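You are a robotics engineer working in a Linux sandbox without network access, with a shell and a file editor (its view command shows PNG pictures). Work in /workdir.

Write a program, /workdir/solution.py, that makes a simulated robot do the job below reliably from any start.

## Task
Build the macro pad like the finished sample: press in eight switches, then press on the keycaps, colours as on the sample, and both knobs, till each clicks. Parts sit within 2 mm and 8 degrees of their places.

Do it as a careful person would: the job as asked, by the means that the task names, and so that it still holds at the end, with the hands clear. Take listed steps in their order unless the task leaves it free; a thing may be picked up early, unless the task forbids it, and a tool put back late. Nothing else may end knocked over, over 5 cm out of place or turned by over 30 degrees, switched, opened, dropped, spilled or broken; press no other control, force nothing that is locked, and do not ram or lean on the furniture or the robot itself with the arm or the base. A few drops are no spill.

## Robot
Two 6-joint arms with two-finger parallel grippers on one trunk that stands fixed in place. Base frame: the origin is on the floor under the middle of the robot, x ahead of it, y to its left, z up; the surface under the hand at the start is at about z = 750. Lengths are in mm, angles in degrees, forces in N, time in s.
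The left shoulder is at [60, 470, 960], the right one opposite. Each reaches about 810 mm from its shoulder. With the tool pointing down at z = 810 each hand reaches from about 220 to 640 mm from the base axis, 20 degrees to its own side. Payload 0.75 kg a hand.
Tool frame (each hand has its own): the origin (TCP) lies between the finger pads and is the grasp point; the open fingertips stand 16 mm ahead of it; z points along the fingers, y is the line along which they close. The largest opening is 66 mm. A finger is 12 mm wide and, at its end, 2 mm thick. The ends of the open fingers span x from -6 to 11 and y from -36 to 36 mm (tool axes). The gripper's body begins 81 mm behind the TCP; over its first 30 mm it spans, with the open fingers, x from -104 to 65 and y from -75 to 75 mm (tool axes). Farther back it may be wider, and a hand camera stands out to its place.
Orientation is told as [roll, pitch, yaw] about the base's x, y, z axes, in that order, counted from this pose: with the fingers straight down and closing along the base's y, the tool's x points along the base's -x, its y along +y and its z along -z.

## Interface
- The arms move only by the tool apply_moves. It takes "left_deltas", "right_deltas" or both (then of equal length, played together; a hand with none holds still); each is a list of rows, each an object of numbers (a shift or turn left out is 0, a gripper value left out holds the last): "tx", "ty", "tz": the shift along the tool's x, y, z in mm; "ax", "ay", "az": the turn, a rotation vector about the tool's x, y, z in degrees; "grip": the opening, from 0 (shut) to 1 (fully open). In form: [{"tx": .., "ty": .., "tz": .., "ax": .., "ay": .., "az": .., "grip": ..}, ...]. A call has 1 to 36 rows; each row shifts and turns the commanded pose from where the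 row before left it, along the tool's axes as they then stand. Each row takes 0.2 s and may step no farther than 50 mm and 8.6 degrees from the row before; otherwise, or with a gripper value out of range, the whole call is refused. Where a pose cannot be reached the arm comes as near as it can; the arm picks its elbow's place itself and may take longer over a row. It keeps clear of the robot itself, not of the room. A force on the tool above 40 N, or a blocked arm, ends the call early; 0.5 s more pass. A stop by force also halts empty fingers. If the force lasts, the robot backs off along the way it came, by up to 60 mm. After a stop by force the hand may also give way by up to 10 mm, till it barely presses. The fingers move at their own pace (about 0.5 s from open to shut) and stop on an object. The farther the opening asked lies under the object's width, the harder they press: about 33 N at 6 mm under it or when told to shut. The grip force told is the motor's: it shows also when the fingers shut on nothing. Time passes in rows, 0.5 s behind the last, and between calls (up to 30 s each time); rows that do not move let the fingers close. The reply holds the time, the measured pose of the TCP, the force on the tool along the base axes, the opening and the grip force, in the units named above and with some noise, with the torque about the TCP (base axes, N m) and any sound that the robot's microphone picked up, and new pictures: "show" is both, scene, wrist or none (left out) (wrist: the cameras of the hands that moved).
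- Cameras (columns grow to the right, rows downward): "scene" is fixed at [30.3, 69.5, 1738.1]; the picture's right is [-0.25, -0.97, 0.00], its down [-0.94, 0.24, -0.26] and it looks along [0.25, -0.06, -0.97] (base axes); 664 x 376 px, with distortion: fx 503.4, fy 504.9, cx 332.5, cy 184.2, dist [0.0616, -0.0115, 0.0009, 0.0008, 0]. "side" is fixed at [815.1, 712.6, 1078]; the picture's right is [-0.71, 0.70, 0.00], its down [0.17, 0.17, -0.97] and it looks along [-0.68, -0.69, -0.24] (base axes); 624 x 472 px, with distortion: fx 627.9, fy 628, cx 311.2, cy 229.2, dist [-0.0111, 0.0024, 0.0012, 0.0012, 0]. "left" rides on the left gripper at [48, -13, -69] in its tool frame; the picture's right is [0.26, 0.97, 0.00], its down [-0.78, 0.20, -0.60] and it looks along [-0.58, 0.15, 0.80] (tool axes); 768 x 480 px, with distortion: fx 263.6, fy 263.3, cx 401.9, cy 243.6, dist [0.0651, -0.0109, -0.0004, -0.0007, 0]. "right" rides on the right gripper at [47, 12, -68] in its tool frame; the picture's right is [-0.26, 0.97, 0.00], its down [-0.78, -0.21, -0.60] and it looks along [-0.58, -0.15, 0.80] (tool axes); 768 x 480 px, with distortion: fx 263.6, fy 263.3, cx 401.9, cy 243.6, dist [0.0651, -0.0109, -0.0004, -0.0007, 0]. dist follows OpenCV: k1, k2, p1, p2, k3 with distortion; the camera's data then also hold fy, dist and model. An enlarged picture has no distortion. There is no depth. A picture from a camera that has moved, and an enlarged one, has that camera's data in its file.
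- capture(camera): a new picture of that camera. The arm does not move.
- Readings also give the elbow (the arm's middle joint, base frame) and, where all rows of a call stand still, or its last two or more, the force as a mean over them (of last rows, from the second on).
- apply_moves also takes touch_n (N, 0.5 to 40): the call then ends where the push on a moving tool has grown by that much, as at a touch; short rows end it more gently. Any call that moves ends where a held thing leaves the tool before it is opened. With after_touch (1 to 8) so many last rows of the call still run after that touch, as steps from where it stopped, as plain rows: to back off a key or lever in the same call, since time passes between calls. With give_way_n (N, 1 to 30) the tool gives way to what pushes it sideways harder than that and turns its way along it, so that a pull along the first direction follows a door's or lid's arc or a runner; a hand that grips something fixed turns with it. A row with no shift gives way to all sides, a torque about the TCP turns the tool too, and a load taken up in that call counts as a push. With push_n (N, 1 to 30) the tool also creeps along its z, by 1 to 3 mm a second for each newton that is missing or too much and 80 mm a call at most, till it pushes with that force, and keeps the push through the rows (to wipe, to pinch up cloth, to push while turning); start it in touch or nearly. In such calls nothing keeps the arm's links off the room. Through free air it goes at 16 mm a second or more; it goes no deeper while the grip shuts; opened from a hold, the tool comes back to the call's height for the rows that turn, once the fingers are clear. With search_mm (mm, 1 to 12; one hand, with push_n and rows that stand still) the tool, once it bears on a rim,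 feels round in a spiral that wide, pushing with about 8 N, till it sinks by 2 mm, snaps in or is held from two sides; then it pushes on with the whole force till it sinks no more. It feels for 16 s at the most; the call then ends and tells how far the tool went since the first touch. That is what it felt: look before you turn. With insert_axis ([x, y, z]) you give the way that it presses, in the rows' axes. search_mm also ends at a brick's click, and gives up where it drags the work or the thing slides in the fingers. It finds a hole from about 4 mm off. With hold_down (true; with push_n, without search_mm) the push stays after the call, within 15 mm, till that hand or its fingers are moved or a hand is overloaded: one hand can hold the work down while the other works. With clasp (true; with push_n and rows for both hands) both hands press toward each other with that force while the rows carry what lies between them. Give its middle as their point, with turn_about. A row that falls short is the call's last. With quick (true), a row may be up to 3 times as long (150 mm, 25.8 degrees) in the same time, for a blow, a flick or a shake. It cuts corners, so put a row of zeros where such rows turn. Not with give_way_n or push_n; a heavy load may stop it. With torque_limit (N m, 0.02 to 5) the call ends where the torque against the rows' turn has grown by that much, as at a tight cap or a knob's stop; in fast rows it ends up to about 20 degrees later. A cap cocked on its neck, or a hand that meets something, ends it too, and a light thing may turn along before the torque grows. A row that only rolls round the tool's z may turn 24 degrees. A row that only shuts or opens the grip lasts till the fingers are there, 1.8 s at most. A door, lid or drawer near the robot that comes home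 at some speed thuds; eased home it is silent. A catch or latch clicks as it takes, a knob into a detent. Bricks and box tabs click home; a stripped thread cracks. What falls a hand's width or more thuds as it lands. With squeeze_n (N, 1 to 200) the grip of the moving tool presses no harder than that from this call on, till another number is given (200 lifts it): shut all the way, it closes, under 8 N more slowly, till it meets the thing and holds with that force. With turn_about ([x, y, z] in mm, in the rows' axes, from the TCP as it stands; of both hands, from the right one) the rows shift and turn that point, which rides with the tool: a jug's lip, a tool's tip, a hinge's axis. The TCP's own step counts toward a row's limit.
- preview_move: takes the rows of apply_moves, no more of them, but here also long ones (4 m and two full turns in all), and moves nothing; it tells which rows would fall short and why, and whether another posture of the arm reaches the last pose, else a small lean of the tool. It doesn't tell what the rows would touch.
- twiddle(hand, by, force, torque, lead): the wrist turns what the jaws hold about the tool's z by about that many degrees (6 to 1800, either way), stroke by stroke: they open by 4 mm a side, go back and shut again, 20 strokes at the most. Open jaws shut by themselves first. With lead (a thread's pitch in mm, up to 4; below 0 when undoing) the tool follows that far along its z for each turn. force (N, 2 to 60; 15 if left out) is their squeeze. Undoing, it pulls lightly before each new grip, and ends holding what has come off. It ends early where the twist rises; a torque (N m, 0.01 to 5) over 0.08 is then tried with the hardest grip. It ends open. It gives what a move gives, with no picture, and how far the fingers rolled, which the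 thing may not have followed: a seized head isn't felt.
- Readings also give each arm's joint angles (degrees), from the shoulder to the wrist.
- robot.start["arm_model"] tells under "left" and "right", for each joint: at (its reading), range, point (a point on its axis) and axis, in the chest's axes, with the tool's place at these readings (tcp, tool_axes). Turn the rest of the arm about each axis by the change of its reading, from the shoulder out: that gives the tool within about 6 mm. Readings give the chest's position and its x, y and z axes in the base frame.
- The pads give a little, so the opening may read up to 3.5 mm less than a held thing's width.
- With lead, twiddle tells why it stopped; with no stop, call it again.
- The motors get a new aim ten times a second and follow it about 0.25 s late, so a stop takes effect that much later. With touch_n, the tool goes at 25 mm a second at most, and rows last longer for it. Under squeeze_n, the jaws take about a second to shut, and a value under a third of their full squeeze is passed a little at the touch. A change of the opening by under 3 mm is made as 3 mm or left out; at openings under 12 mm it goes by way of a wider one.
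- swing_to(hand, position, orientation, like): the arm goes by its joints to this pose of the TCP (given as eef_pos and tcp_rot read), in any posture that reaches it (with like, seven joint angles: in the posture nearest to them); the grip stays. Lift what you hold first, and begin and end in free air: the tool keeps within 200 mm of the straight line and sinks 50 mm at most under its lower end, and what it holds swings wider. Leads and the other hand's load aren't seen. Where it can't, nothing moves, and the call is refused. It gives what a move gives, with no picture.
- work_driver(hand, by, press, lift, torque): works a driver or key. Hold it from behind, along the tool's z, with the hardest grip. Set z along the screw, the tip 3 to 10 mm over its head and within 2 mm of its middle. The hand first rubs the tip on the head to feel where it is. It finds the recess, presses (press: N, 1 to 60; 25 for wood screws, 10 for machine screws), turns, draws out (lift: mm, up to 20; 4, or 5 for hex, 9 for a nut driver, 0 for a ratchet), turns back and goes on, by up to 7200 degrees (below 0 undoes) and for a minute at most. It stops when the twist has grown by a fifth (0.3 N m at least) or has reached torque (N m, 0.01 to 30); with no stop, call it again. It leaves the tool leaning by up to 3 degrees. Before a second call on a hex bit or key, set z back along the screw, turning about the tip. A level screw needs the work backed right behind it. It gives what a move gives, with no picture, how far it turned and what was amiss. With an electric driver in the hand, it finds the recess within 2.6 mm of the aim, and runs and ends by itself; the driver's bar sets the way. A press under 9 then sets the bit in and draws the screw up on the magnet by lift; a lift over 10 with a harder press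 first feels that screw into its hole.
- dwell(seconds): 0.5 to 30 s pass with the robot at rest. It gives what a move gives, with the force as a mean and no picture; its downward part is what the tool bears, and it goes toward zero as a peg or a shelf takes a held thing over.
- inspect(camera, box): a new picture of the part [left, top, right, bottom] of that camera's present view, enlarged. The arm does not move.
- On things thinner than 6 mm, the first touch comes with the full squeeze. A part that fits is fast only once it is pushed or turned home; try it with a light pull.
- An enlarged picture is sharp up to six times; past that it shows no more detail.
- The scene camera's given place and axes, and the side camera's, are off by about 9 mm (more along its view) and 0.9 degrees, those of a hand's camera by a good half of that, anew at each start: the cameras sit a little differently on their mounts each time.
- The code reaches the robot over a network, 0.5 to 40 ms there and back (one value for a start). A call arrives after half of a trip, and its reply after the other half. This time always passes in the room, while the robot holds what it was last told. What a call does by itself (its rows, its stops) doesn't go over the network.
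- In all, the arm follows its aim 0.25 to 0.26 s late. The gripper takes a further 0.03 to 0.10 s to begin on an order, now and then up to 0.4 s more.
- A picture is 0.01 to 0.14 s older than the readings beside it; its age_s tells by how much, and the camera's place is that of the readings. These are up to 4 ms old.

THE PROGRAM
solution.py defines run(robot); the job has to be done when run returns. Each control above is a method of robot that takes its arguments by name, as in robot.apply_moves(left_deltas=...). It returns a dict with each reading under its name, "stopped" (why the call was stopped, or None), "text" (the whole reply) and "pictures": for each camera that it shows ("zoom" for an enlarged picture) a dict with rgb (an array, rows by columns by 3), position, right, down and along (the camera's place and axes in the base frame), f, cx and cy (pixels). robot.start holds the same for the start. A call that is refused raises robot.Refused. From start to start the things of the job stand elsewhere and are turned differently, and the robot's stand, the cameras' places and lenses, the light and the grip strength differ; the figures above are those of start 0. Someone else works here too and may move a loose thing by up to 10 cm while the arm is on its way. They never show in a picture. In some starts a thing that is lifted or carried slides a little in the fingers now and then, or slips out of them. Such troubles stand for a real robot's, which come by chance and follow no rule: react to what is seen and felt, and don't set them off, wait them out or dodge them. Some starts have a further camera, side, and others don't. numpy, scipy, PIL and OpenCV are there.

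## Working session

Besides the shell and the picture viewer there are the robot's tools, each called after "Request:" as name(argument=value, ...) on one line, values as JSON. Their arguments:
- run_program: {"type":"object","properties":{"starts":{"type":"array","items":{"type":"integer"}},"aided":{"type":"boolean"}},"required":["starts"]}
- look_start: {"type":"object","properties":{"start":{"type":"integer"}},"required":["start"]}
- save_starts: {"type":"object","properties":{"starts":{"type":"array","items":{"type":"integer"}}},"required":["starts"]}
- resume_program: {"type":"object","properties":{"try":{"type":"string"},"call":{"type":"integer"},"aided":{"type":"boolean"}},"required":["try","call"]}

Start 0 reads:
t: 0.0
left_eef_pos: [305.0, 181.1, 1091.0]
left_tcp_rot: [0.5, 0.3, 0.0]
left_ft_force: [1.1, 0.5, 0.8]
left_torque: [0.02, 0.0, -0.01]
left_opening: 66.1
left_gripper_force: 0.0
left_joint angles: [49.8, 4.6, 0.0, 78.5, -0.1, 97.6, 49.7]
left_elbow: [114.1, 405.9, 1253.9]
right_eef_pos: [347.6, -66.0, 1025.3]
right_tcp_rot: [-0.7, 0.5, 0.1]
right_ft_force: [-0.4, 0.8, 0.2]
right_torque: [-0.04, 0.02, -0.02]
right_opening: 66.1
right_gripper_force: 0.1
right_joint angles: [54.5, 29.8, 0.0, 53.6, 0.0, 97.4, 54.4]
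right_elbow: [176.0, -305.8, 1190.9]
chest position: [-0.0, -0.0, 959.9]
chest axes: [[1.0, -0.0002, 0.0], [0.0002, 1.0, 0.0], [0.0, 0.0, 1.0]]
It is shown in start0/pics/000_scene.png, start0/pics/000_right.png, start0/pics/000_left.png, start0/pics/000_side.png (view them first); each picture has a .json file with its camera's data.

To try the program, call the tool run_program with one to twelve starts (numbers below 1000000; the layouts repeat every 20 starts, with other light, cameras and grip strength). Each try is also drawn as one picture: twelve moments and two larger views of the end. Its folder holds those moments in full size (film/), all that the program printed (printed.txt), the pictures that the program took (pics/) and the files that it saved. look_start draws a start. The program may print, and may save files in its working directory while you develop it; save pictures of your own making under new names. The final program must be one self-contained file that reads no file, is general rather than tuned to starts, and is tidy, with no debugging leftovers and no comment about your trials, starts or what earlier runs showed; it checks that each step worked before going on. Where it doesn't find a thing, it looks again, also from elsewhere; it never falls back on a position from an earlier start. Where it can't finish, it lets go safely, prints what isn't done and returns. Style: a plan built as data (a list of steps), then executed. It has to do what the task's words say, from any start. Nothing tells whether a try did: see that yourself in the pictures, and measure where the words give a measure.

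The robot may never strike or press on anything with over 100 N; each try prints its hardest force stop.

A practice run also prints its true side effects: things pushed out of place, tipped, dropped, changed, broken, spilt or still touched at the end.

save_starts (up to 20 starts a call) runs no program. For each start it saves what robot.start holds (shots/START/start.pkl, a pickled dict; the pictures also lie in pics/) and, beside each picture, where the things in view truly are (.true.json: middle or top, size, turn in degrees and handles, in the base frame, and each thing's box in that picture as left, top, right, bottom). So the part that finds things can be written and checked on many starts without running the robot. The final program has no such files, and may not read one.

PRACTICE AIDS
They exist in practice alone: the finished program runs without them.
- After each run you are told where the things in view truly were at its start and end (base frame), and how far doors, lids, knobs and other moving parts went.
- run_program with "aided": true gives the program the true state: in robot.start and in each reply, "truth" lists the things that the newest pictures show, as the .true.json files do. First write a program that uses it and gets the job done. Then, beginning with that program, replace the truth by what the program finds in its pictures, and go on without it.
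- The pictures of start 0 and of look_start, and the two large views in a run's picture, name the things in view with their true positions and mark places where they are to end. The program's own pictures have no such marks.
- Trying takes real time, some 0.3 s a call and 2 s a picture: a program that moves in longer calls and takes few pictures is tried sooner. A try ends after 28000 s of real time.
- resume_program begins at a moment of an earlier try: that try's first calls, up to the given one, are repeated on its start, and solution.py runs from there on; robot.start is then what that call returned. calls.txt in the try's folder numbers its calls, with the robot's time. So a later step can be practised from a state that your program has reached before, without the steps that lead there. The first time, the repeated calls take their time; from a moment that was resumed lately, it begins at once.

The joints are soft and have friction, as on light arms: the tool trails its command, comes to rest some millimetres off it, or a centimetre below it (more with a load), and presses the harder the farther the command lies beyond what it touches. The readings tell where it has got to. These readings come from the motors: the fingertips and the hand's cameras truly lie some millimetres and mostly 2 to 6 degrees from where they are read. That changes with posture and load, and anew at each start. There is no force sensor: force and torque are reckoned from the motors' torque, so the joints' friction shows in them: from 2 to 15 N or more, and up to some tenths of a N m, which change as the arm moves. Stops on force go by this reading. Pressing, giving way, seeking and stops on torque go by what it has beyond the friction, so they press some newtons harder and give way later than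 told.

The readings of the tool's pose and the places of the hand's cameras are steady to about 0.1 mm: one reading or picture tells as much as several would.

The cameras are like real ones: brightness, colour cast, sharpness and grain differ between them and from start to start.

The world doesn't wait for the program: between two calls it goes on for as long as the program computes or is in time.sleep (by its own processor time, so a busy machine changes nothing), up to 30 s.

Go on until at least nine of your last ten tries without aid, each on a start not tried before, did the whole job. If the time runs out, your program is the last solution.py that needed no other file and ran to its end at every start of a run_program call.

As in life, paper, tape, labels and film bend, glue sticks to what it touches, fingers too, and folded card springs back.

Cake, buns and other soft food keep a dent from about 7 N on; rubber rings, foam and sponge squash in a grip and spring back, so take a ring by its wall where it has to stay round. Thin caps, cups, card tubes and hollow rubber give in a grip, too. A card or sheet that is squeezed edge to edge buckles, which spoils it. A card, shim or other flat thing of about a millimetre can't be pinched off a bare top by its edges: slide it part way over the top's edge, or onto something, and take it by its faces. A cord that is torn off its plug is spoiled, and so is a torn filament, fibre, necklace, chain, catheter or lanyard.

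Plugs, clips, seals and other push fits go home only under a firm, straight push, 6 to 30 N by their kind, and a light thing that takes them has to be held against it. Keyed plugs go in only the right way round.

```bash
cd /workdir && ls -laR . | head -60 && for f in start0/pics/*.json; do echo $f; cat $f; echo; done; nproc; free -g; python3 -c "import cv2, scipy, numpy; print(cv2.__version__, scipy.__version__, numpy.__version__)"; pip list 2>/dev/null | head -80
```

```text
.:
total 16
drwxr-xr-x  4 agent agent 4096 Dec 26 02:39 .
drwxr-xr-x 22 root  root  4096 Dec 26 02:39 ..
drwxr-xr-x  2 agent agent 4096 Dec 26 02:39 pics
drwxr-xr-x  3 agent agent 4096 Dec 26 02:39 start0

./pics:
total 8
drwxr-xr-x 2 agent agent 4096 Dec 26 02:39 .
drwxr-xr-x 4 agent agent 4096 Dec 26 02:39 ..

./start0:
total 12
drwxr-xr-x 3 agent agent 4096 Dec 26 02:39 .
drwxr-xr-x 4 agent agent 4096 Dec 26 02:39 ..
drwxr-xr-x 2 agent agent 4096 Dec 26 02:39 pics

./start0/pics:
total 1968
drwxr-xr-x 2 agent agent   4096 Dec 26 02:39 .
drwxr-xr-x 3 agent agent   4096 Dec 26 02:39 ..
-rw-r--r-- 1 agent agent    275 Jan  1  1970 000_left.json
-rw-r--r-- 1 agent agent 603273 Jan  1  1970 000_left.png
-rw-r--r-- 1 agent agent    276 Jan  1  1970 000_right.json
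-rw-r--r-- 1 agent agent 522338 Jan  1  1970 000_right.png
-rw-r--r-- 1 agent agent    273 Jan  1  1970 000_scene.json
-rw-r--r-- 1 agent agent 378044 Jan  1  1970 000_scene.png
-rw-r--r-- 1 agent agent    272 Jan  1  1970 000_side.json
-rw-r--r-- 1 agent agent 478620 Jan  1  1970 000_side.png
start0/pics/000_left.json
{"position": [258.0, 167.6, 1160.5], "right": [-0.2563, 0.9665, 0.0107], "down": [0.7786, 0.1998, 0.595], "along": [0.5729, 0.1609, -0.8037], "f": 263.6, "cx": 401.9, "cy": 243.6, "fy": 263.3, "dist": [0.0651, -0.0109, -0.0004, -0.0007, 0], "model": "radial", "age_s": 0.112}
start0/pics/000_right.json
{"position": [301.4, -53.1, 1093.1], "right": [0.2533, 0.9673, -0.0127], "down": [0.7809, -0.1966, 0.593], "along": [0.571, -0.1601, -0.8051], "f": 263.6, "cx": 401.9, "cy": 243.6, "fy": 263.3, "dist": [0.0651, -0.0109, -0.0004, -0.0007, 0], "model": "radial", "age_s": 0.111}
start0/pics/000_scene.json
{"position": [30.3, 69.5, 1738.1], "right": [-0.2468, -0.9691, 0.0], "down": [-0.9358, 0.2383, -0.2596], "along": [0.2516, -0.0641, -0.9657], "f": 503.4, "cx": 332.5, "cy": 184.2, "fy": 504.9, "dist": [0.0616, -0.0115, 0.0009, 0.0008, 0], "model": "radial", "age_s": 0.095}
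start0/pics/000_side.json
{"position": [815.1, 712.6, 1078.0], "right": [-0.7111, 0.703, 0.0], "down": [0.1722, 0.1742, -0.9695], "along": [-0.6816, -0.6895, -0.245], "f": 627.9, "cx": 311.2, "cy": 229.2, "fy": 628.0, "dist": [-0.0111, 0.0024, 0.0012, 0.0012, 0], "model": "radial", "age_s": 0.097}
2
               total        used        free      shared  buff/cache   available
Mem:               3           0           3           0           0           3
Swap:              0           0           0
4.12.0 1.16.1 2.3.5
```

View /workdir/start0/pics/000_scene.png

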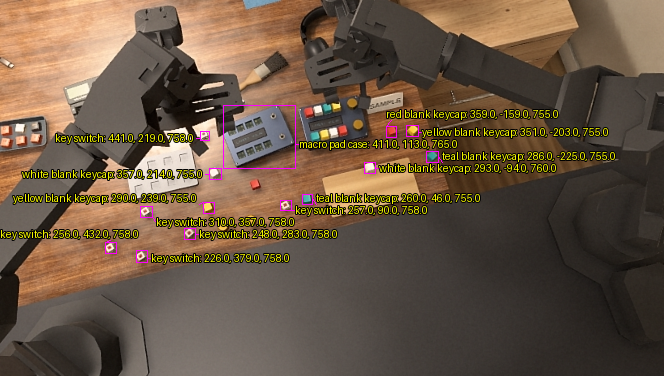

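View /workdir/start0/pics/000_right.png

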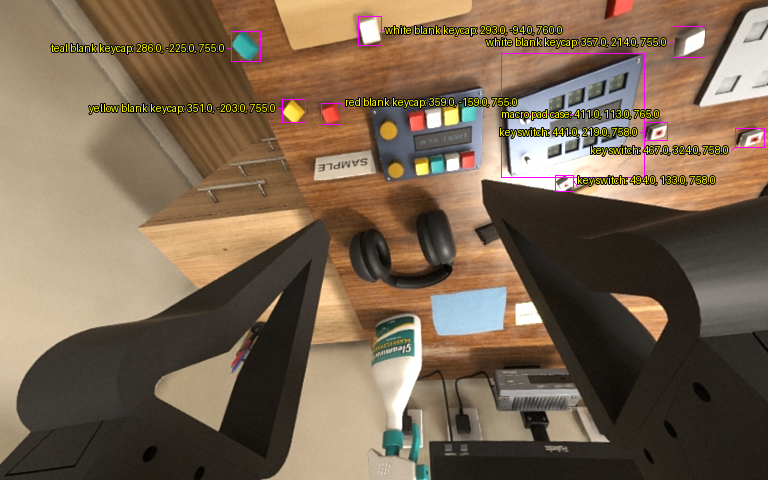

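View /workdir/start0/pics/000_left.png

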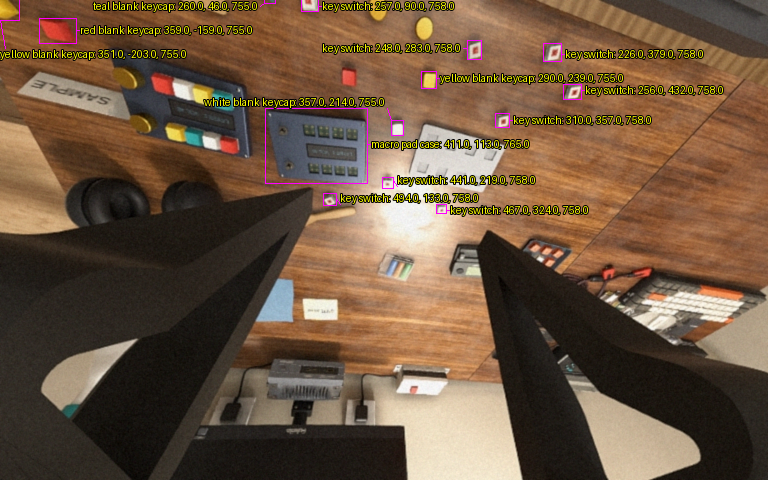

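View /workdir/start0/pics/000_side.png

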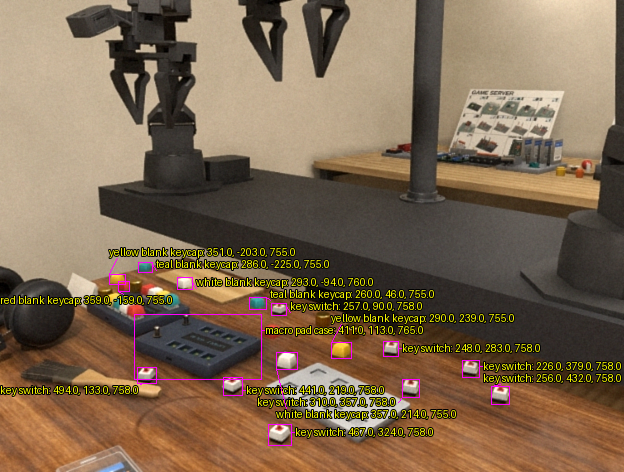

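Request:
save_starts(starts=[0,1,2,3,4,5,6,7,8,9,10,11,12,13,14,15,16,17,18,19])

```text
shots/0: start.pkl, pics/000_scene.true.json, pics/000_right.true.json, pics/000_left.true.json, pics/000_side.true.json
shots/1: start.pkl, pics/000_scene.true.json, pics/000_right.true.json, pics/000_left.true.json, pics/000_side.true.json
shots/2: start.pkl, pics/000_scene.true.json, pics/000_right.true.json, pics/000_left.true.json, pics/000_side.true.json
shots/3: start.pkl, pics/000_scene.true.json, pics/000_right.true.json, pics/000_left.true.json, pics/000_side.true.json
shots/4: start.pkl, pics/000_scene.true.json, pics/000_right.true.json, pics/000_left.true.json, pics/000_side.true.json
shots/5: start.pkl, pics/000_scene.true.json, pics/000_right.true.json, pics/000_left.true.json, pics/000_side.true.json
shots/6: start.pkl, pics/000_scene.true.json, pics/000_right.true.json, pics/000_left.true.json, pics/000_side.true.json
shots/7: start.pkl, pics/000_scene.true.json, pics/000_right.true.json, pics/000_left.true.json, pics/000_side.true.json
shots/8: start.pkl, pics/000_scene.true.json, pics/000_right.true.json, pics/000_left.true.json, pics/000_side.true.json
shots/9: start.pkl, pics/000_scene.true.json, pics/000_right.true.json, pics/000_left.true.json, pics/000_side.true.json
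shots/10: start.pkl, pics/000_scene.true.json, pics/000_right.true.json, pics/000_left.true.json, pics/000_side.true.json
shots/11: start.pkl, pics/000_scene.true.json, pics/000_right.true.json, pics/000_left.true.json, pics/000_side.true.json
shots/12: start.pkl, pics/000_scene.true.json, pics/000_right.true.json, pics/000_left.true.json, pics/000_side.true.json
shots/13: start.pkl, pics/000_scene.true.json, pics/000_right.true.json, pics/000_left.true.json, pics/000_side.true.json
shots/14: start.pkl, pics/000_scene.true.json, pics/000_right.true.json, pics/000_left.true.json, pics/000_side.true.json
shots/15: start.pkl, pics/000_scene.true.json, pics/000_right.true.json, pics/000_left.true.json, pics/000_side.true.json
shots/16: start.pkl, pics/000_scene.true.json, pics/000_right.true.json, pics/000_left.true.json, pics/000_side.true.json
shots/17: start.pkl, pics/000_scene.true.json, pics/000_right.true.json, pics/000_left.true.json, pics/000_side.true.json
shots/18: start.pkl, pics/000_scene.true.json, pics/000_right.true.json, pics/000_left.true.json, pics/000_side.true.json
shots/19: start.pkl, pics/000_scene.true.json, pics/000_right.true.json, pics/000_left.true.json, pics/000_side.true.json
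```

```bash
cd /workdir && ls -la shots/0 shots/0/pics; cat shots/0/pics/000_scene.true.json; echo; python3 -c "
import pickle,pprint
d=pickle.load(open('shots/0/start.pkl','rb'))
for k,v in d.items():
    if k=='pictures':
        for c,p in v.items():
            print(c,{a:(b if a!='rgb' else b.shape) for a,b in p.items()})
    else:
        print(k,':',v)
"
```

```text
shots/0:
total 3772
drwxr-xr-x  3 agent agent    4096 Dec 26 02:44 .
drwxr-xr-x 22 agent agent    4096 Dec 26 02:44 ..
drwxr-xr-x  2 agent agent    4096 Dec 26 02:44 pics
-rw-r--r--  1 agent agent 3849830 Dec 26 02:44 start.pkl

shots/0/pics:
total 2008
drwxr-xr-x 2 agent agent   4096 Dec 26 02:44 .
drwxr-xr-x 3 agent agent   4096 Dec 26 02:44 ..
-rw-r--r-- 1 agent agent    275 Jan  1  1970 000_left.json
-rw-r--r-- 1 agent agent 614744 Jan  1  1970 000_left.png
-rw-r--r-- 1 agent agent   2707 Jan  1  1970 000_left.true.json
-rw-r--r-- 1 agent agent    276 Jan  1  1970 000_right.json
-rw-r--r-- 1 agent agent 532749 Jan  1  1970 000_right.png
-rw-r--r-- 1 agent agent   2574 Jan  1  1970 000_right.true.json
-rw-r--r-- 1 agent agent    273 Jan  1  1970 000_scene.json
-rw-r--r-- 1 agent agent 370534 Jan  1  1970 000_scene.png
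-rw-r--r-- 1 agent agent   2727 Jan  1  1970 000_scene.true.json
-rw-r--r-- 1 agent agent    272 Jan  1  1970 000_side.json
-rw-r--r-- 1 agent agent 484650 Jan  1  1970 000_side.png
-rw-r--r-- 1 agent agent   2785 Jan  1  1970 000_side.true.json
{"time_s": 0.0, "things": [{"name": "macro pad case", "centre": [411.0, 113.0, 765.0], "size": [128.0, 92.0, 31.0], "yaw": -81.0, "tilt": 0, "foot_top_z": [750.0, 781.0], "box": [223, 105, 295, 168]}, {"name": "key switch", "centre": [257.0, 90.0, 758.0], "size": [16.0, 16.0, 15.0], "yaw": 14.0, "tilt": 0, "foot_top_z": [750.0, 765.0], "box": [280, 200, 291, 210]}, {"name": "red blank keycap", "centre": [359.0, -159.0, 755.0], "size": [18.0, 18.0, 11.0], "yaw": 97.0, "tilt": 0, "foot_top_z": [750.0, 761.0], "box": [386, 126, 396, 137]}, {"name": "key switch", "centre": [248.0, 283.0, 758.0], "size": [16.0, 16.0, 15.0], "yaw": -62.0, "tilt": 0, "foot_top_z": [750.0, 765.0], "box": [184, 228, 195, 239]}, {"name": "white blank keycap", "centre": [293.0, -94.0, 760.0], "size": [18.0, 18.0, 11.0], "yaw": -177.0, "tilt": 0, "foot_top_z": [755.0, 766.0], "box": [364, 162, 375, 173]}, {"name": "key switch", "centre": [467.0, 324.0, 758.0], "size": [16.0, 16.0, 15.0], "yaw": 106.0, "tilt": 0, "foot_top_z": [750.0, 765.0]}, {"name": "teal blank keycap", "centre": [286.0, -225.0, 755.0], "size": [18.0, 18.0, 11.0], "yaw": 29.0, "tilt": 0, "foot_top_z": [750.0, 761.0], "box": [426, 151, 438, 162]}, {"name": "key switch", "centre": [494.0, 133.0, 758.0], "size": [16.0, 16.0, 15.0], "yaw": 38.0, "tilt": 0, "foot_top_z": [750.0, 765.0]}, {"name": "yellow blank keycap", "centre": [290.0, 239.0, 755.0], "size": [18.0, 18.0, 11.0], "yaw": 11.0, "tilt": 0, "foot_top_z": [750.0, 761.0], "box": [203, 202, 214, 213]}, {"name": "key switch", "centre":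 [441.0, 219.0, 758.0], "size": [16.0, 16.0, 15.0], "yaw": 11.0, "tilt": 0, "foot_top_z": [750.0, 765.0], "box": [200, 131, 209, 140]}, {"name": "teal blank keycap", "centre": [260.0, 46.0, 755.0], "size": [18.0, 18.0, 11.0], "yaw": 174.0, "tilt": 0, "foot_top_z": [750.0, 761.0], "box": [302, 194, 312, 204]}, {"name": "key switch", "centre": [310.0, 357.0, 758.0], "size": [16.0, 16.0, 15.0], "yaw": 115.0, "tilt": 0, "foot_top_z": [750.0, 765.0], "box": [140, 206, 152, 217]}, {"name": "yellow blank keycap", "centre": [351.0, -203.0, 755.0], "size": [18.0, 18.0, 11.0], "yaw": -147.0, "tilt": 0, "foot_top_z": [750.0, 761.0], "box": [406, 125, 418, 136]}, {"name": "key switch", "centre": [256.0, 432.0, 758.0], "size": [16.0, 16.0, 15.0], "yaw": 20.0, "tilt": 0, "foot_top_z": [750.0, 765.0], "box": [105, 242, 116, 253]}, {"name": "white blank keycap", "centre": [357.0, 214.0, 755.0], "size": [18.0, 18.0, 11.0], "yaw": -72.0, "tilt": 0, "foot_top_z": [750.0, 761.0], "box": [209, 168, 221, 179]}, {"name": "key switch", "centre": [226.0, 379.0, 758.0], "size": [16.0, 16.0, 15.0], "yaw": 21.0, "tilt": 0, "foot_top_z": [750.0, 765.0], "box": [136, 250, 147, 262]}]}
stopped : None
text : t: 0.0
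left_eef_pos: [305.0, 181.1, 1091.0]
left_tcp_rot: [0.5, 0.3, 0.0]
left_ft_force: [1.1, 0.5, 0.8]
left_torque: [0.02, 0.0, -0.01]
left_opening: 66.1
left_gripper_force: 0.0
left_joint angles: [49.8, 4.6, 0.0, 78.5, -0.1, 97.6, 49.7]
left_elbow: [114.1, 405.9, 1253.9]
right_eef_pos: [347.6, -66.0, 1025.3]
right_tcp_rot: [-0.7, 0.5, 0.1]
right_ft_force: [-0.4, 0.8, 0.2]
right_torque: [-0.04, 0.02, -0.02]
right_opening: 66.1
right_gripper_force: 0.1
right_joint angles: [54.5, 29.8, 0.0, 53.6, 0.0, 97.4, 54.4]
right_elbow: [176.0, -305.8, 1190.9]
chest position: [-0.0, -0.0, 959.9]
chest axes: [[1.0, -0.0002, 0.0], [0.0002, 1.0, 0.0], [0.0, 0.0, 1.0]]
t : 0.0
left_eef_pos : [305.0, 181.1, 1091.0]
left_tcp_rot : [0.5, 0.3, 0.0]
left_ft_force : [1.1, 0.5, 0.8]
left_torque : [0.02, 0.0, -0.01]
left_opening : 66.1
left_gripper_force : 0.0
left_joint angles : [49.8, 4.6, 0.0, 78.5, -0.1, 97.6, 49.7]
left_elbow : [114.1, 405.9, 1253.9]
right_eef_pos : [347.6, -66.0, 1025.3]
right_tcp_rot : [-0.7, 0.5, 0.1]
right_ft_force : [-0.4, 0.8, 0.2]
right_torque : [-0.04, 0.02, -0.02]
right_opening : 66.1
right_gripper_force : 0.1
right_joint angles : [54.5, 29.8, 0.0, 53.6, 0.0, 97.4, 54.4]
right_elbow : [176.0, -305.8, 1190.9]
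chest position : [-0.0, -0.0, 959.9]
chest axes : [[1.0, -0.0002, 0.0], [0.0002, 1.0, 0.0], [0.0, 0.0, 1.0]]
scene {'position': array([  30.3,   69.5, 1738.1]), 'right': array([-0.2468, -0.9691,  0.    ]), 'down': array([-0.9358,  0.2383, -0.2596]), 'along': array([ 0.2516, -0.0641, -0.9657]), 'f': 503.4, 'cx': 332.5, 'cy': 184.2, 'fy': 504.9, 'dist': array([ 0.0616, -0.0115,  0.0009,  0.0008,  0.    ]), 'model': 'radial', 'age_s': 0.095, 'rgb': (376, 664, 3)}
right {'position': array([ 301.4,  -53.1, 1093.1]), 'right': array([ 0.2533,  0.9673, -0.0127]), 'down': array([ 0.7809, -0.1966,  0.593 ]), 'along': array([ 0.571 , -0.1601, -0.8051]), 'f': 263.6, 'cx': 401.9, 'cy': 243.6, 'fy': 263.3, 'dist': array([ 0.0651, -0.0109, -0.0004, -0.0007,  0.    ]), 'model': 'radial', 'age_s': 0.111, 'rgb': (480, 768, 3)}
left {'position': array([ 258. ,  167.6, 1160.5]), 'right': array([-0.2563,  0.9665,  0.0107]), 'down': array([0.7786, 0.1998, 0.595 ]), 'along': array([ 0.5729,  0.1609, -0.8037]), 'f': 263.6, 'cx': 401.9, 'cy': 243.6, 'fy': 263.3, 'dist': array([ 0.0651, -0.0109, -0.0004, -0.0007,  0.    ]), 'model': 'radial', 'age_s': 0.112, 'rgb': (480, 768, 3)}
side {'position': array([ 815.1,  712.6, 1078. ]), 'right': array([-0.7111,  0.703 ,  0.    ]), 'down': array([ 0.1722,  0.1742, -0.9695]), 'along': array([-0.6816, -0.6895, -0.245 ]), 'f': 627.9, 'cx': 311.2, 'cy': 229.2, 'fy': 628.0, 'dist': array([-0.0111,  0.0024,  0.0012,  0.0012,  0.    ]), 'model': 'radial', 'age_s': 0.097, 'rgb': (472, 624, 3)}
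arm_model : {'left': {'at': [49.75, 4.55, 0.0, 78.5, -0.05, 97.57, 49.67], 'range': [[-175.0, 175.0], [-104.0, 70.0], [0.0, 0.0], [2.0, 178.0], [-175.0, 175.0], [-105.0, 126.0], [-175.0, 175.0]], 'point': [[60.0, 470.0, -48.0], [60.0, 470.0, 0.0], [60.0, 470.0, 0.0], [113.7, 406.5, 294.3], [242.0, 255.0, 318.5], [306.1, 179.2, 330.6], [305.5, 180.1, 225.9]], 'axis': [[0.0, 0.0, -1.0], [0.7633, 0.6461, 0.0], [0.0, 0.0, 0.0], [0.7633, 0.6461, 0.0], [-0.6413, 0.7577, -0.121], [0.7632, 0.6461, 0.0009], [0.0063, -0.0089, 0.9999]], 'slides': [False, False, False, False, False, False, False], 'tcp': [304.9, 181.0, 130.9], 'tool_axes': [[-1.0, 0.0005, 0.0055], [0.0005, 1.0, 0.0089], [-0.0055, 0.0089, -0.9999]]}, 'right': {'at': [54.54, 29.83, 0.0, 53.58, 0.04, 97.43, 54.37], 'range': [[-175.0, 175.0], [-104.0, 70.0], [0.0, 0.0], [2.0, 178.0], [-175.0, 175.0], [-105.0, 126.0], [-175.0, 175.0]], 'point': [[60.0, -470.0, -48.1], [60.0, -470.0, 0.0], [60.0, -470.0, 0.0], [176.6, -306.4, 230.6], [291.8, -144.5, 253.6], [349.5, -63.6, 265.0], [348.5, -64.9, 160.3]], 'axis': [[0.0, 0.0, 1.0], [-0.8145, 0.5802, 0.0], [0.0, 0.0, 0.0], [-0.8145, 0.5802, 0.0], [0.5764, 0.8091, 0.1147], [-0.8145, 0.5801, 0.0007], [-0.0091, -0.0117, -0.9999]], 'slides': [False, False, False, False, False, False, False], 'tcp': [347.7, -66.0, 65.3], 'tool_axes': [[-1.0, -0.0022, 0.0084], [-0.0023, 0.9999, -0.0116], [-0.0083, -0.0117, -0.9999]]}}
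```

```bash
cd /workdir && mkdir -p dev && cat > dev/summ.py <<'E'
import json,glob,pickle,os
for s in range(20):
    things={}
    for f in glob.glob(f'shots/{s}/pics/*.true.json'):
        for t in json.load(open(f))['things']:
            things[(t['name'],tuple(t['centre']))]=t
    d=pickle.load(open(f'shots/{s}/start.pkl','rb'))
    print('==',s,list(d['pictures']),d['left_eef_pos'],d['right_eef_pos'],d['chest position'], d['pictures']['scene']['position'],d['pictures']['scene']['f'],d['pictures']['left']['f'], d['pictures']['left']['rgb'].shape)
    for k,t in sorted(things.items()):
        print('   ',t['name'],[int(x) for x in t['centre']],t['yaw'], t['size'] if 'key' not in t['name'] else '', t['tilt'] or '',end=';')
    print()
E
python3 dev/summ.py
```

```text
== 0 ['scene', 'right', 'left', 'side'] [305.0, 181.1, 1091.0] [347.6, -66.0, 1025.3] [-0.0, -0.0, 959.9] [  30.3   69.5 1738.1] 503.4 263.6 (480, 768, 3)
    key switch [226, 379, 758] 21.0  ;    key switch [248, 283, 758] -62.0  ;    key switch [256, 432, 758] 20.0  ;    key switch [257, 90, 758] 14.0  ;    key switch [310, 357, 758] 115.0  ;    key switch [441, 219, 758] 11.0  ;    key switch [467, 324, 758] 106.0  ;    key switch [494, 133, 758] 38.0  ;    macro pad case [411, 113, 765] -81.0 [128.0, 92.0, 31.0] ;    red blank keycap [359, -159, 755] 97.0  ;    teal blank keycap [260, 46, 755] 174.0  ;    teal blank keycap [286, -225, 755] 29.0  ;    white blank keycap [293, -94, 760] -177.0  ;    white blank keycap [357, 214, 755] -72.0  ;    yellow blank keycap [290, 239, 755] 11.0  ;    yellow blank keycap [351, -203, 755] -147.0  ;
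== 1 ['scene', 'right', 'left', 'side'] [331.6, 125.2, 1032.8] [327.7, -133.4, 1024.5] [0.0, 0.1, 960.0] [1061.7   89.1 1370.5] 484.4 263.6 (480, 768, 3)
    key switch [332, 64, 758] -79.0  ;    key switch [345, 105, 758] 170.0  ;    key switch [375, -83, 763] 36.0  ;    key switch [422, 10, 758] -102.0  ;    key switch [484, 322, 758] 123.0  ;    key switch [596, -29, 758] -116.0  ;    key switch [604, 112, 758] -44.0  ;    key switch [609, 232, 758] -176.0  ;    macro pad case [505, 42, 765] -92.0 [128.0, 92.0, 31.0] ;    red blank keycap [468, -247, 755] -120.0  ;    teal blank keycap [395, -191, 760] 143.0  ;    teal blank keycap [420, -297, 755] 58.0  ;    white blank keycap [385, 7, 755] 132.0  ;    white blank keycap [474, -292, 755] 139.0  ;    yellow blank keycap [376, 156, 755] 47.0  ;    yellow blank keycap [414, 69, 755] -178.0  ;
== 2 ['scene', 'right', 'left', 'side'] [421.4, 317.2, 1059.7] [352.8, -7.9, 962.8] [0.1, 0.1, 960.0] [ 106.4  158.9 1731.8] 490.4 263.6 (480, 768, 3)
    key switch [231, 93, 758] 130.0  ;    key switch [241, 159, 758] -90.0  ;    key switch [271, 119, 758] -91.0  ;    key switch [310, 166, 758] 15.0  ;    key switch [329, 460, 758] 166.0  ;    key switch [443, 420, 758] -126.0  ;    key switch [484, 413, 758] 2.0  ;    key switch [502, 362, 758] 25.0  ;    macro pad case [398, 114, 765] -82.0 [128.0, 92.0, 31.0] ;    red blank keycap [337, -197, 755] 46.0  ;    teal blank keycap [262, -86, 760] 162.0  ;    teal blank keycap [379, -137, 755] -136.0  ;    white blank keycap [242, 0, 760] 120.0  ;    white blank keycap [298, 73, 755] -103.0  ;    yellow blank keycap [236, 256, 755] -21.0  ;    yellow blank keycap [473, 252, 755] -42.0  ;
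== 3 ['scene', 'right', 'left', 'side'] [371.2, 193.1, 1025.1] [280.0, -77.5, 1067.6] [0.1, 0.1, 960.0] [ 544.2  -63.8 1721.4] 483.9 263.6 (480, 768, 3)
    key switch [335, 307, 758] 154.0  ;    key switch [354, 249, 758] 102.0  ;    key switch [359, -131, 763] 68.0  ;    key switch [396, 52, 758] 72.0  ;    key switch [407, 211, 758] 156.0  ;    key switch [489, -8, 758] 93.0  ;    key switch [520, 367, 758] 3.0  ;    key switch [658, 198, 758] -30.0  ;    macro pad case [501, 86, 765] -90.0 [128.0, 92.0, 31.0] ;    red blank keycap [410, 102, 755] -34.0  ;    teal blank keycap [338, -192, 760] -178.0  ;    teal blank keycap [385, -238, 760] 55.0  ;    white blank keycap [338, 32, 755] -14.0  ;    white blank keycap [410, -32, 755] 95.0  ;    yellow blank keycap [395, 262, 755] 142.0  ;    yellow blank keycap [444, -196, 755] 72.0  ;
== 4 ['scene', 'right', 'left', 'side'] [397.0, 302.2, 1017.2] [280.4, -72.5, 1083.9] [0.0, 0.1, 960.2] [  33.7  167.9 1751.7] 498.4 263.6 (480, 768, 3)
    key switch [220, 113, 758] -151.0  ;    key switch [227, 430, 758] 32.0  ;    key switch [238, 184, 758] 19.0  ;    key switch [313, 189, 758] 178.0  ;    key switch [314, 55, 758] -101.0  ;    key switch [350, 427, 758] -123.0  ;    key switch [474, 276, 758] -140.0  ;    key switch [500, 57, 758] 175.0  ;    macro pad case [418, 154, 765] -86.0 [128.0, 92.0, 31.0] ;    red blank keycap [243, -159, 759] 149.0  20;    teal blank keycap [245, -221, 755] -13.0  ;    teal blank keycap [373, -138, 755] -101.0  ;    white blank keycap [296, -202, 755] 169.0  ;    white blank keycap [356, -181, 755] 130.0  ;    yellow blank keycap [259, 221, 755] -79.0  ;    yellow blank keycap [310, 145, 755] -24.0  ;
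== 5 ['scene', 'right', 'left', 'side'] [322.4, 311.3, 996.4] [346.5, -72.7, 985.3] [0.1, -0.0, 960.1] [ 600.4  122.1 1755.9] 503.4 263.6 (480, 768, 3)
    key switch [325, 309, 758] 24.0  ;    key switch [359, 489, 758] -128.0  ;    key switch [378, 327, 758] -135.0  ;    key switch [416, 572, 758] 148.0  ;    key switch [516, 331, 758] -71.0  ;    key switch [543, 499, 758] -32.0  ;    key switch [555, 389, 758] 147.0  ;    key switch [599, 435, 758] 114.0  ;    macro pad case [445, 230, 765] -90.0 [128.0, 92.0, 31.0] ;    red blank keycap [380, 10, 760] -14.0  27;    teal blank keycap [327, 245, 755] 1.0  ;    teal blank keycap [387, -95, 755] -168.0  ;    white blank keycap [322, 2, 760] -126.0  ;    white blank keycap [417, -45, 755] -10.0  ;    yellow blank keycap [267, 2, 755] -174.0  ;    yellow blank keycap [336, 84, 760] 47.0  ;
== 6 ['scene', 'right', 'left', 'side'] [376.3, 182.6, 1012.4] [338.3, -103.6, 993.2] [-0.0, 0.0, 960.0] [ 821.9 -388.1 1408.9] 472.1 263.6 (480, 768, 3)
    key switch [298, 298, 758] -22.0  ;    key switch [321, 353, 758] 98.0  ;    key switch [330, 455, 758] 61.0  ;    key switch [388, 561, 758] 162.0  ;    key switch [418, 259, 758] -35.0  ;    key switch [482, 277, 758] -135.0  ;    key switch [512, 135, 758] -80.0  ;    key switch [597, 379, 758] -141.0  ;    macro pad case [391, 165, 765] -172.0 [128.0, 92.0, 31.0] ;    red blank keycap [360, -19, 760] 34.0  23;    teal blank keycap [329, -148, 755] -61.0  ;    teal blank keycap [423, -120, 755] -127.0  ;    white blank keycap [328, 254, 755] -175.0  ;    white blank keycap [360, 71, 760] 149.0  25;    yellow blank keycap [322, -82, 760] 116.0  ;    yellow blank keycap [504, 216, 755] 122.0  ;
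== 7 ['scene', 'right', 'left', 'side'] [290.3, -4.5, 1038.2] [367.0, -303.9, 1026.9] [0.1, -0.1, 960.1] [ 816.4  106.4 1561.8] 426.1 263.6 (480, 768, 3)
    key switch [230, 59, 758] -45.0  ;    key switch [291, 375, 758] -132.0  ;    key switch [316, 40, 758] -31.0  ;    key switch [421, 119, 758] 87.0  ;    key switch [460, 195, 758] 132.0  ;    key switch [480, 19, 758] 132.0  ;    key switch [489, -21, 758] 149.0  ;    key switch [492, 273, 758] 7.0  ;    macro pad case [395, 30, 765] -90.0 [128.0, 92.0, 31.0] ;    red blank keycap [328, -318, 755] 178.0  ;    teal blank keycap [305, 126, 755] -54.0  ;    teal blank keycap [380, -286, 755] -123.0  ;    white blank keycap [240, -23, 755] -11.0  ;    white blank keycap [317, -159, 760] 51.0  ;    yellow blank keycap [240, -309, 755] -105.0  ;    yellow blank keycap [373, -240, 755] 155.0  ;
== 8 ['scene', 'right', 'left', 'side'] [353.7, 11.3, 962.7] [425.3, -345.4, 1053.0] [-0.1, 0.1, 960.1] [ 952.8   50.  1452.9] 458.2 263.6 (480, 768, 3)
    key switch [225, 356, 758] 178.0  ;    key switch [248, 191, 758] -90.0  ;    key switch [271, 298, 758] 37.0  ;    key switch [307, 150, 758] 17.0  ;    key switch [410, 365, 758] -103.0  ;    key switch [444, 182, 758] 70.0  ;    key switch [478, 35, 758] 177.0  ;    key switch [479, 266, 758] 94.0  ;    macro pad case [397, 84, 765] -88.0 [128.0, 92.0, 31.0] ;    red blank keycap [294, 67, 755] -83.0  ;    teal blank keycap [237, -27, 758] 139.0  21;    teal blank keycap [321, -240, 755] 50.0  ;    white blank keycap [255, -249, 755] 30.0  ;    white blank keycap [537, 165, 755] -26.0  ;    yellow blank keycap [265, -152, 760] -117.0  ;    yellow blank keycap [362, -202, 755] -97.0  ;
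== 9 ['scene', 'right', 'left', 'side'] [331.6, 124.7, 1004.9] [329.2, -129.6, 1046.4] [0.1, -0.1, 959.9] [ 446.4 -184.1 1768.9] 484.9 263.6 (480, 768, 3)
    key switch [342, 191, 758] 94.0  ;    key switch [345, 140, 758] 118.0  ;    key switch [352, 43, 758] 118.0  ;    key switch [371, -14, 758] 143.0  ;    key switch [395, 415, 758] -104.0  ;    key switch [521, 121, 758] 150.0  ;    key switch [542, 238, 758] 124.0  ;    key switch [667, 303, 758] -73.0  ;    macro pad case [430, 76, 765] 89.0 [128.0, 92.0, 31.0] ;    red blank keycap [411, -245, 755] 178.0  ;    teal blank keycap [306, 44, 755] 160.0  ;    teal blank keycap [342, -217, 760] -11.0  ;    white blank keycap [301, -4, 755] -1.0  ;    white blank keycap [363, -256, 755] -91.0  ;    yellow blank keycap [291, 117, 755] -5.0  ;    yellow blank keycap [332, 101, 755] 20.0  ;
== 10 ['scene', 'right', 'left', 'side'] [353.7, 2.4, 963.0] [334.8, -332.7, 1007.6] [0.2, 0.0, 960.1] [  93.4   -9.8 1702.1] 503.4 263.6 (480, 768, 3)
    key switch [230, 20, 758] 46.0  ;    key switch [276, 14, 758] 46.0  ;    key switch [295, -88, 763] -137.0  ;    key switch [296, 208, 758] 81.0  ;    key switch [316, 105, 758] -167.0  ;    key switch [471, 131, 758] -37.0  ;    key switch [475, 192, 758] 108.0  ;    key switch [536, 117, 758] 157.0  ;    macro pad case [379, 10, 765] 10.0 [128.0, 92.0, 31.0] ;    red blank keycap [352, -236, 755] -4.0  ;    teal blank keycap [240, -43, 755] -26.0  ;    teal blank keycap [346, -291, 755] 16.0  ;    white blank keycap [249, 88, 755] 130.0  ;    white blank keycap [302, -305, 755] 166.0  ;    yellow blank keycap [245, -200, 760] 112.0  ;    yellow blank keycap [287, -256, 760] 171.0  ;
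== 11 ['scene', 'right', 'left', 'side'] [352.5, 31.8, 962.6] [382.1, -424.1, 1046.3] [-0.1, 0.0, 960.1] [1015.3 -306.2 1368.1] 503.4 263.6 (480, 768, 3)
    key switch [325, 62, 758] 102.0  ;    key switch [340, 365, 758] 147.0  ;    key switch [362, -18, 758] -97.0  ;    key switch [373, 85, 758] 144.0  ;    key switch [501, 204, 758] 166.0  ;    key switch [537, 284, 758] 106.0  ;    key switch [560, 205, 758] -48.0  ;    key switch [579, 112, 758] -54.0  ;    macro pad case [453, 10, 765] -83.0 [128.0, 92.0, 31.0] ;    red blank keycap [293, -31, 755] 101.0  ;    teal blank keycap [278, -182, 759] -123.0  16;    teal blank keycap [423, -237, 755] 134.0  ;    white blank keycap [286, 11, 755] -39.0  ;    white blank keycap [371, 25, 755] 152.0  ;    yellow blank keycap [290, -301, 755] -7.0  ;    yellow blank keycap [325, -241, 760] -78.0  ;
== 12 ['scene', 'right', 'left', 'side'] [332.2, 123.2, 1022.3] [315.9, -160.3, 1089.0] [-0.0, -0.1, 959.9] [ 921.7 -105.5 1513.5] 503.4 263.6 (480, 768, 3)
    key switch [264, 409, 758] 70.0  ;    key switch [290, 345, 758] 13.0  ;    key switch [293, 242, 758] -72.0  ;    key switch [307, 417, 758] -140.0  ;    key switch [409, 219, 758] 73.0  ;    key switch [447, 101, 758] 117.0  ;    key switch [473, 232, 758] 54.0  ;    key switch [539, 224, 758] -119.0  ;    macro pad case [318, 114, 765] 40.0 [128.0, 92.0, 31.0] ;    red blank keycap [424, 157, 755] -173.0  ;    teal blank keycap [289, -80, 760] -13.0  ;    teal blank keycap [339, -202, 755] 115.0  ;    white blank keycap [253, -125, 760] -132.0  ;    white blank keycap [331, -87, 759] -87.0  26;    yellow blank keycap [226, -221, 755] 79.0  ;    yellow blank keycap [426, 60, 755] -159.0  ;
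== 13 ['scene', 'right', 'left', 'side'] [324.6, 142.3, 1036.6] [375.5, -184.9, 1021.3] [-0.1, 0.1, 960.0] [-243.5  400.7 1427. ] 503.4 263.6 (480, 768, 3)
    key switch [278, 97, 758] 87.0  ;    key switch [327, 333, 758] 179.0  ;    key switch [347, 385, 758] 81.0  ;    key switch [379, 140, 758] 69.0  ;    key switch [417, 370, 758] 106.0  ;    key switch [464, 170, 758] 33.0  ;    key switch [555, 273, 758] -91.0  ;    key switch [576, 193, 758] -117.0  ;    macro pad case [462, 51, 765] -86.0 [128.0, 92.0, 31.0] ;    red blank keycap [357, 14, 755] -11.0  ;    teal blank keycap [334, -195, 760] -176.0  ;    teal blank keycap [369, -122, 760] -71.0  ;    white blank keycap [319, 35, 755] -154.0  ;    white blank keycap [339, 122, 755] -107.0  ;    yellow blank keycap [274, 15, 755] 52.0  ;    yellow blank keycap [366, 54, 755] -104.0  ;
== 14 ['scene', 'right', 'left', 'side'] [370.8, 193.0, 987.4] [328.1, -133.6, 1045.8] [-0.1, -0.1, 960.0] [  49.6   89.1 1697.3] 473.7 263.6 (480, 768, 3)
    key switch [256, 239, 758] 58.0  ;    key switch [305, 369, 758] 130.0  ;    key switch [309, 303, 758] 58.0  ;    key switch [313, 208, 758] -106.0  ;    key switch [315, 146, 758] 18.0  ;    key switch [474, 293, 758] -106.0  ;    key switch [482, 187, 758] -102.0  ;    key switch [559, 147, 759] -44.0  23;    macro pad case [417, 91, 765] -90.0 [128.0, 92.0, 31.0] ;    red blank keycap [318, -115, 759] -57.0  17;    teal blank keycap [311, -225, 760] -108.0  ;    teal blank keycap [363, -198, 755] -52.0  ;    white blank keycap [275, 51, 755] -49.0  ;    white blank keycap [317, -9, 755] 133.0  ;    yellow blank keycap [228, -70, 760] 17.0  ;    yellow blank keycap [277, -82, 760] 98.0  ;
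== 15 ['scene', 'right', 'left', 'side'] [267.2, 114.5, 1069.6] [325.7, -138.6, 989.9] [0.0, -0.1, 959.9] [ 510.5  -18.8 1781.5] 489.6 263.6 (480, 768, 3)
    key switch [337, 163, 758] 18.0  ;    key switch [343, 299, 758] -111.0  ;    key switch [362, 126, 758] 23.0  ;    key switch [384, 290, 758] 30.0  ;    key switch [480, 462, 758] -120.0  ;    key switch [545, 323, 758] -177.0  ;    key switch [650, 312, 758] -18.0  ;    key switch [699, 213, 758] 159.0  ;    macro pad case [516, 142, 765] -99.0 [128.0, 92.0, 31.0] ;    red blank keycap [430, 49, 755] 99.0  ;    teal blank keycap [381, 70, 755] -98.0  ;    teal blank keycap [415, -204, 755] -122.0  ;    white blank keycap [351, 205, 755] -88.0  ;    white blank keycap [414, 126, 755] 70.0  ;    yellow blank keycap [374, -133, 760] 167.0  ;    yellow blank keycap [467, -189, 755] 30.0  ;
== 16 ['scene', 'right', 'left', 'side'] [376.1, 466.7, 1039.2] [353.5, -9.0, 961.6] [-0.0, -0.0, 959.9] [ 267.7   86.4 1760.2] 489.1 263.6 (480, 768, 3)
    key switch [273, 481, 758] -158.0  ;    key switch [274, 423, 758] 32.0  ;    key switch [290, 282, 758] 155.0  ;    key switch [348, 236, 758] -157.0  ;    key switch [356, 465, 758] 13.0  ;    key switch [480, 349, 758] -173.0  ;    key switch [513, 146, 758] -145.0  ;    key switch [536, 336, 758] -92.0  ;    macro pad case [435, 153, 765] -87.0 [128.0, 92.0, 31.0] ;    red blank keycap [415, -173, 755] -151.0  ;    teal blank keycap [338, -84, 760] 83.0  ;    teal blank keycap [407, -132, 755] -145.0  ;    white blank keycap [293, 186, 755] -120.0  ;    white blank keycap [332, 301, 755] -140.0  ;    yellow blank keycap [332, 121, 755] 100.0  ;    yellow blank keycap [394, 264, 755] 29.0  ;
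== 17 ['scene', 'right', 'left', 'side'] [283.3, 62.8, 1051.2] [312.2, -166.9, 1072.8] [0.0, 0.1, 960.1] [ 767.2 -673.7 1162.9] 494.9 263.6 (480, 768, 3)
    key switch [332, 285, 758] -38.0  ;    key switch [352, 13, 758] -7.0  ;    key switch [376, 192, 758] -102.0  ;    key switch [387, 359, 758] 23.0  ;    key switch [402, 263, 758] 12.0  ;    key switch [509, 410, 758] -24.0  ;    key switch [567, 86, 758] -173.0  ;    key switch [579, 317, 758] -129.0  ;    macro pad case [495, 80, 765] -90.0 [128.0, 92.0, 31.0] ;    red blank keycap [363, -262, 755] -49.0  ;    teal blank keycap [347, 48, 755] -169.0  ;    teal blank keycap [416, 46, 755] 54.0  ;    white blank keycap [341, 89, 755] 180.0  ;    white blank keycap [409, -268, 755] -9.0  ;    yellow blank keycap [348, -128, 760] 41.0  ;    yellow blank keycap [411, 104, 755] 36.0  ;
== 18 ['scene', 'right', 'left', 'side'] [301.8, 186.3, 1093.7] [280.0, -77.2, 1054.5] [-0.2, -0.1, 960.0] [ 570.4   54.7 1732.2] 503.4 263.6 (480, 768, 3)
    key switch [226, 61, 758] -137.0  ;    key switch [248, 397, 758] 170.0  ;    key switch [263, 233, 758] -176.0  ;    key switch [350, 510, 758] 60.0  ;    key switch [412, 437, 758] -137.0  ;    key switch [461, 327, 758] 92.0  ;    key switch [497, 38, 758] 146.0  ;    key switch [557, 328, 758] -124.0  ;    macro pad case [396, 164, 765] -92.0 [128.0, 92.0, 31.0] ;    red blank keycap [239, -197, 755] 123.0  ;    teal blank keycap [300, 65, 755] 39.0  ;    teal blank keycap [349, -207, 755] -27.0  ;    white blank keycap [307, -93, 760] 93.0  ;    white blank keycap [338, -148, 758] -110.0  18;    yellow blank keycap [274, -46, 760] -54.0  ;    yellow blank keycap [380, -155, 755] 60.0  ;
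== 19 ['scene', 'right', 'left', 'side'] [326.0, 138.7, 1060.1] [315.8, -160.5, 1080.9] [-0.1, -0.0, 959.9] [ 934.5 -284.3 1479.3] 503.4 263.6 (480, 768, 3)
    key switch [295, 283, 758] 4.0  ;    key switch [355, 20, 758] 68.0  ;    key switch [364, 244, 758] -125.0  ;    key switch [395, 404, 758] -86.0  ;    key switch [399, 0, 758] -148.0  ;    key switch [531, 359, 758] -11.0  ;    key switch [538, 312, 758] -180.0  ;    key switch [590, 264, 758] 54.0  ;    macro pad case [396, 119, 765] 90.0 [128.0, 92.0, 31.0] ;    red blank keycap [381, -83, 759] -91.0  21;    teal blank keycap [424, -199, 755] -151.0  ;    teal blank keycap [432, -249, 755] 64.0  ;    white blank keycap [283, 63, 755] -54.0  ;    white blank keycap [305, 194, 755] 4.0  ;    yellow blank keycap [335, -277, 755] -11.0  ;    yellow blank keycap [501, 5, 755] 61.0  ;
```

```bash
cd /workdir && python3 -c "
import cv2,numpy as np
for g in range(0,20,6):
    ims=[cv2.imread(f'shots/{s}/pics/000_scene.png') for s in range(g,min(g+6,20))]
    ims=[cv2.resize(i,(664,376)) for i in ims]
    while len(ims)<6: ims.append(np.zeros_like(ims[0]))
    cv2.imwrite(f'dev/m{g}.png',np.vstack([np.hstack(ims[i:i+2]) for i in (0,2,4)]))
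"
```

```text
(no output)
```

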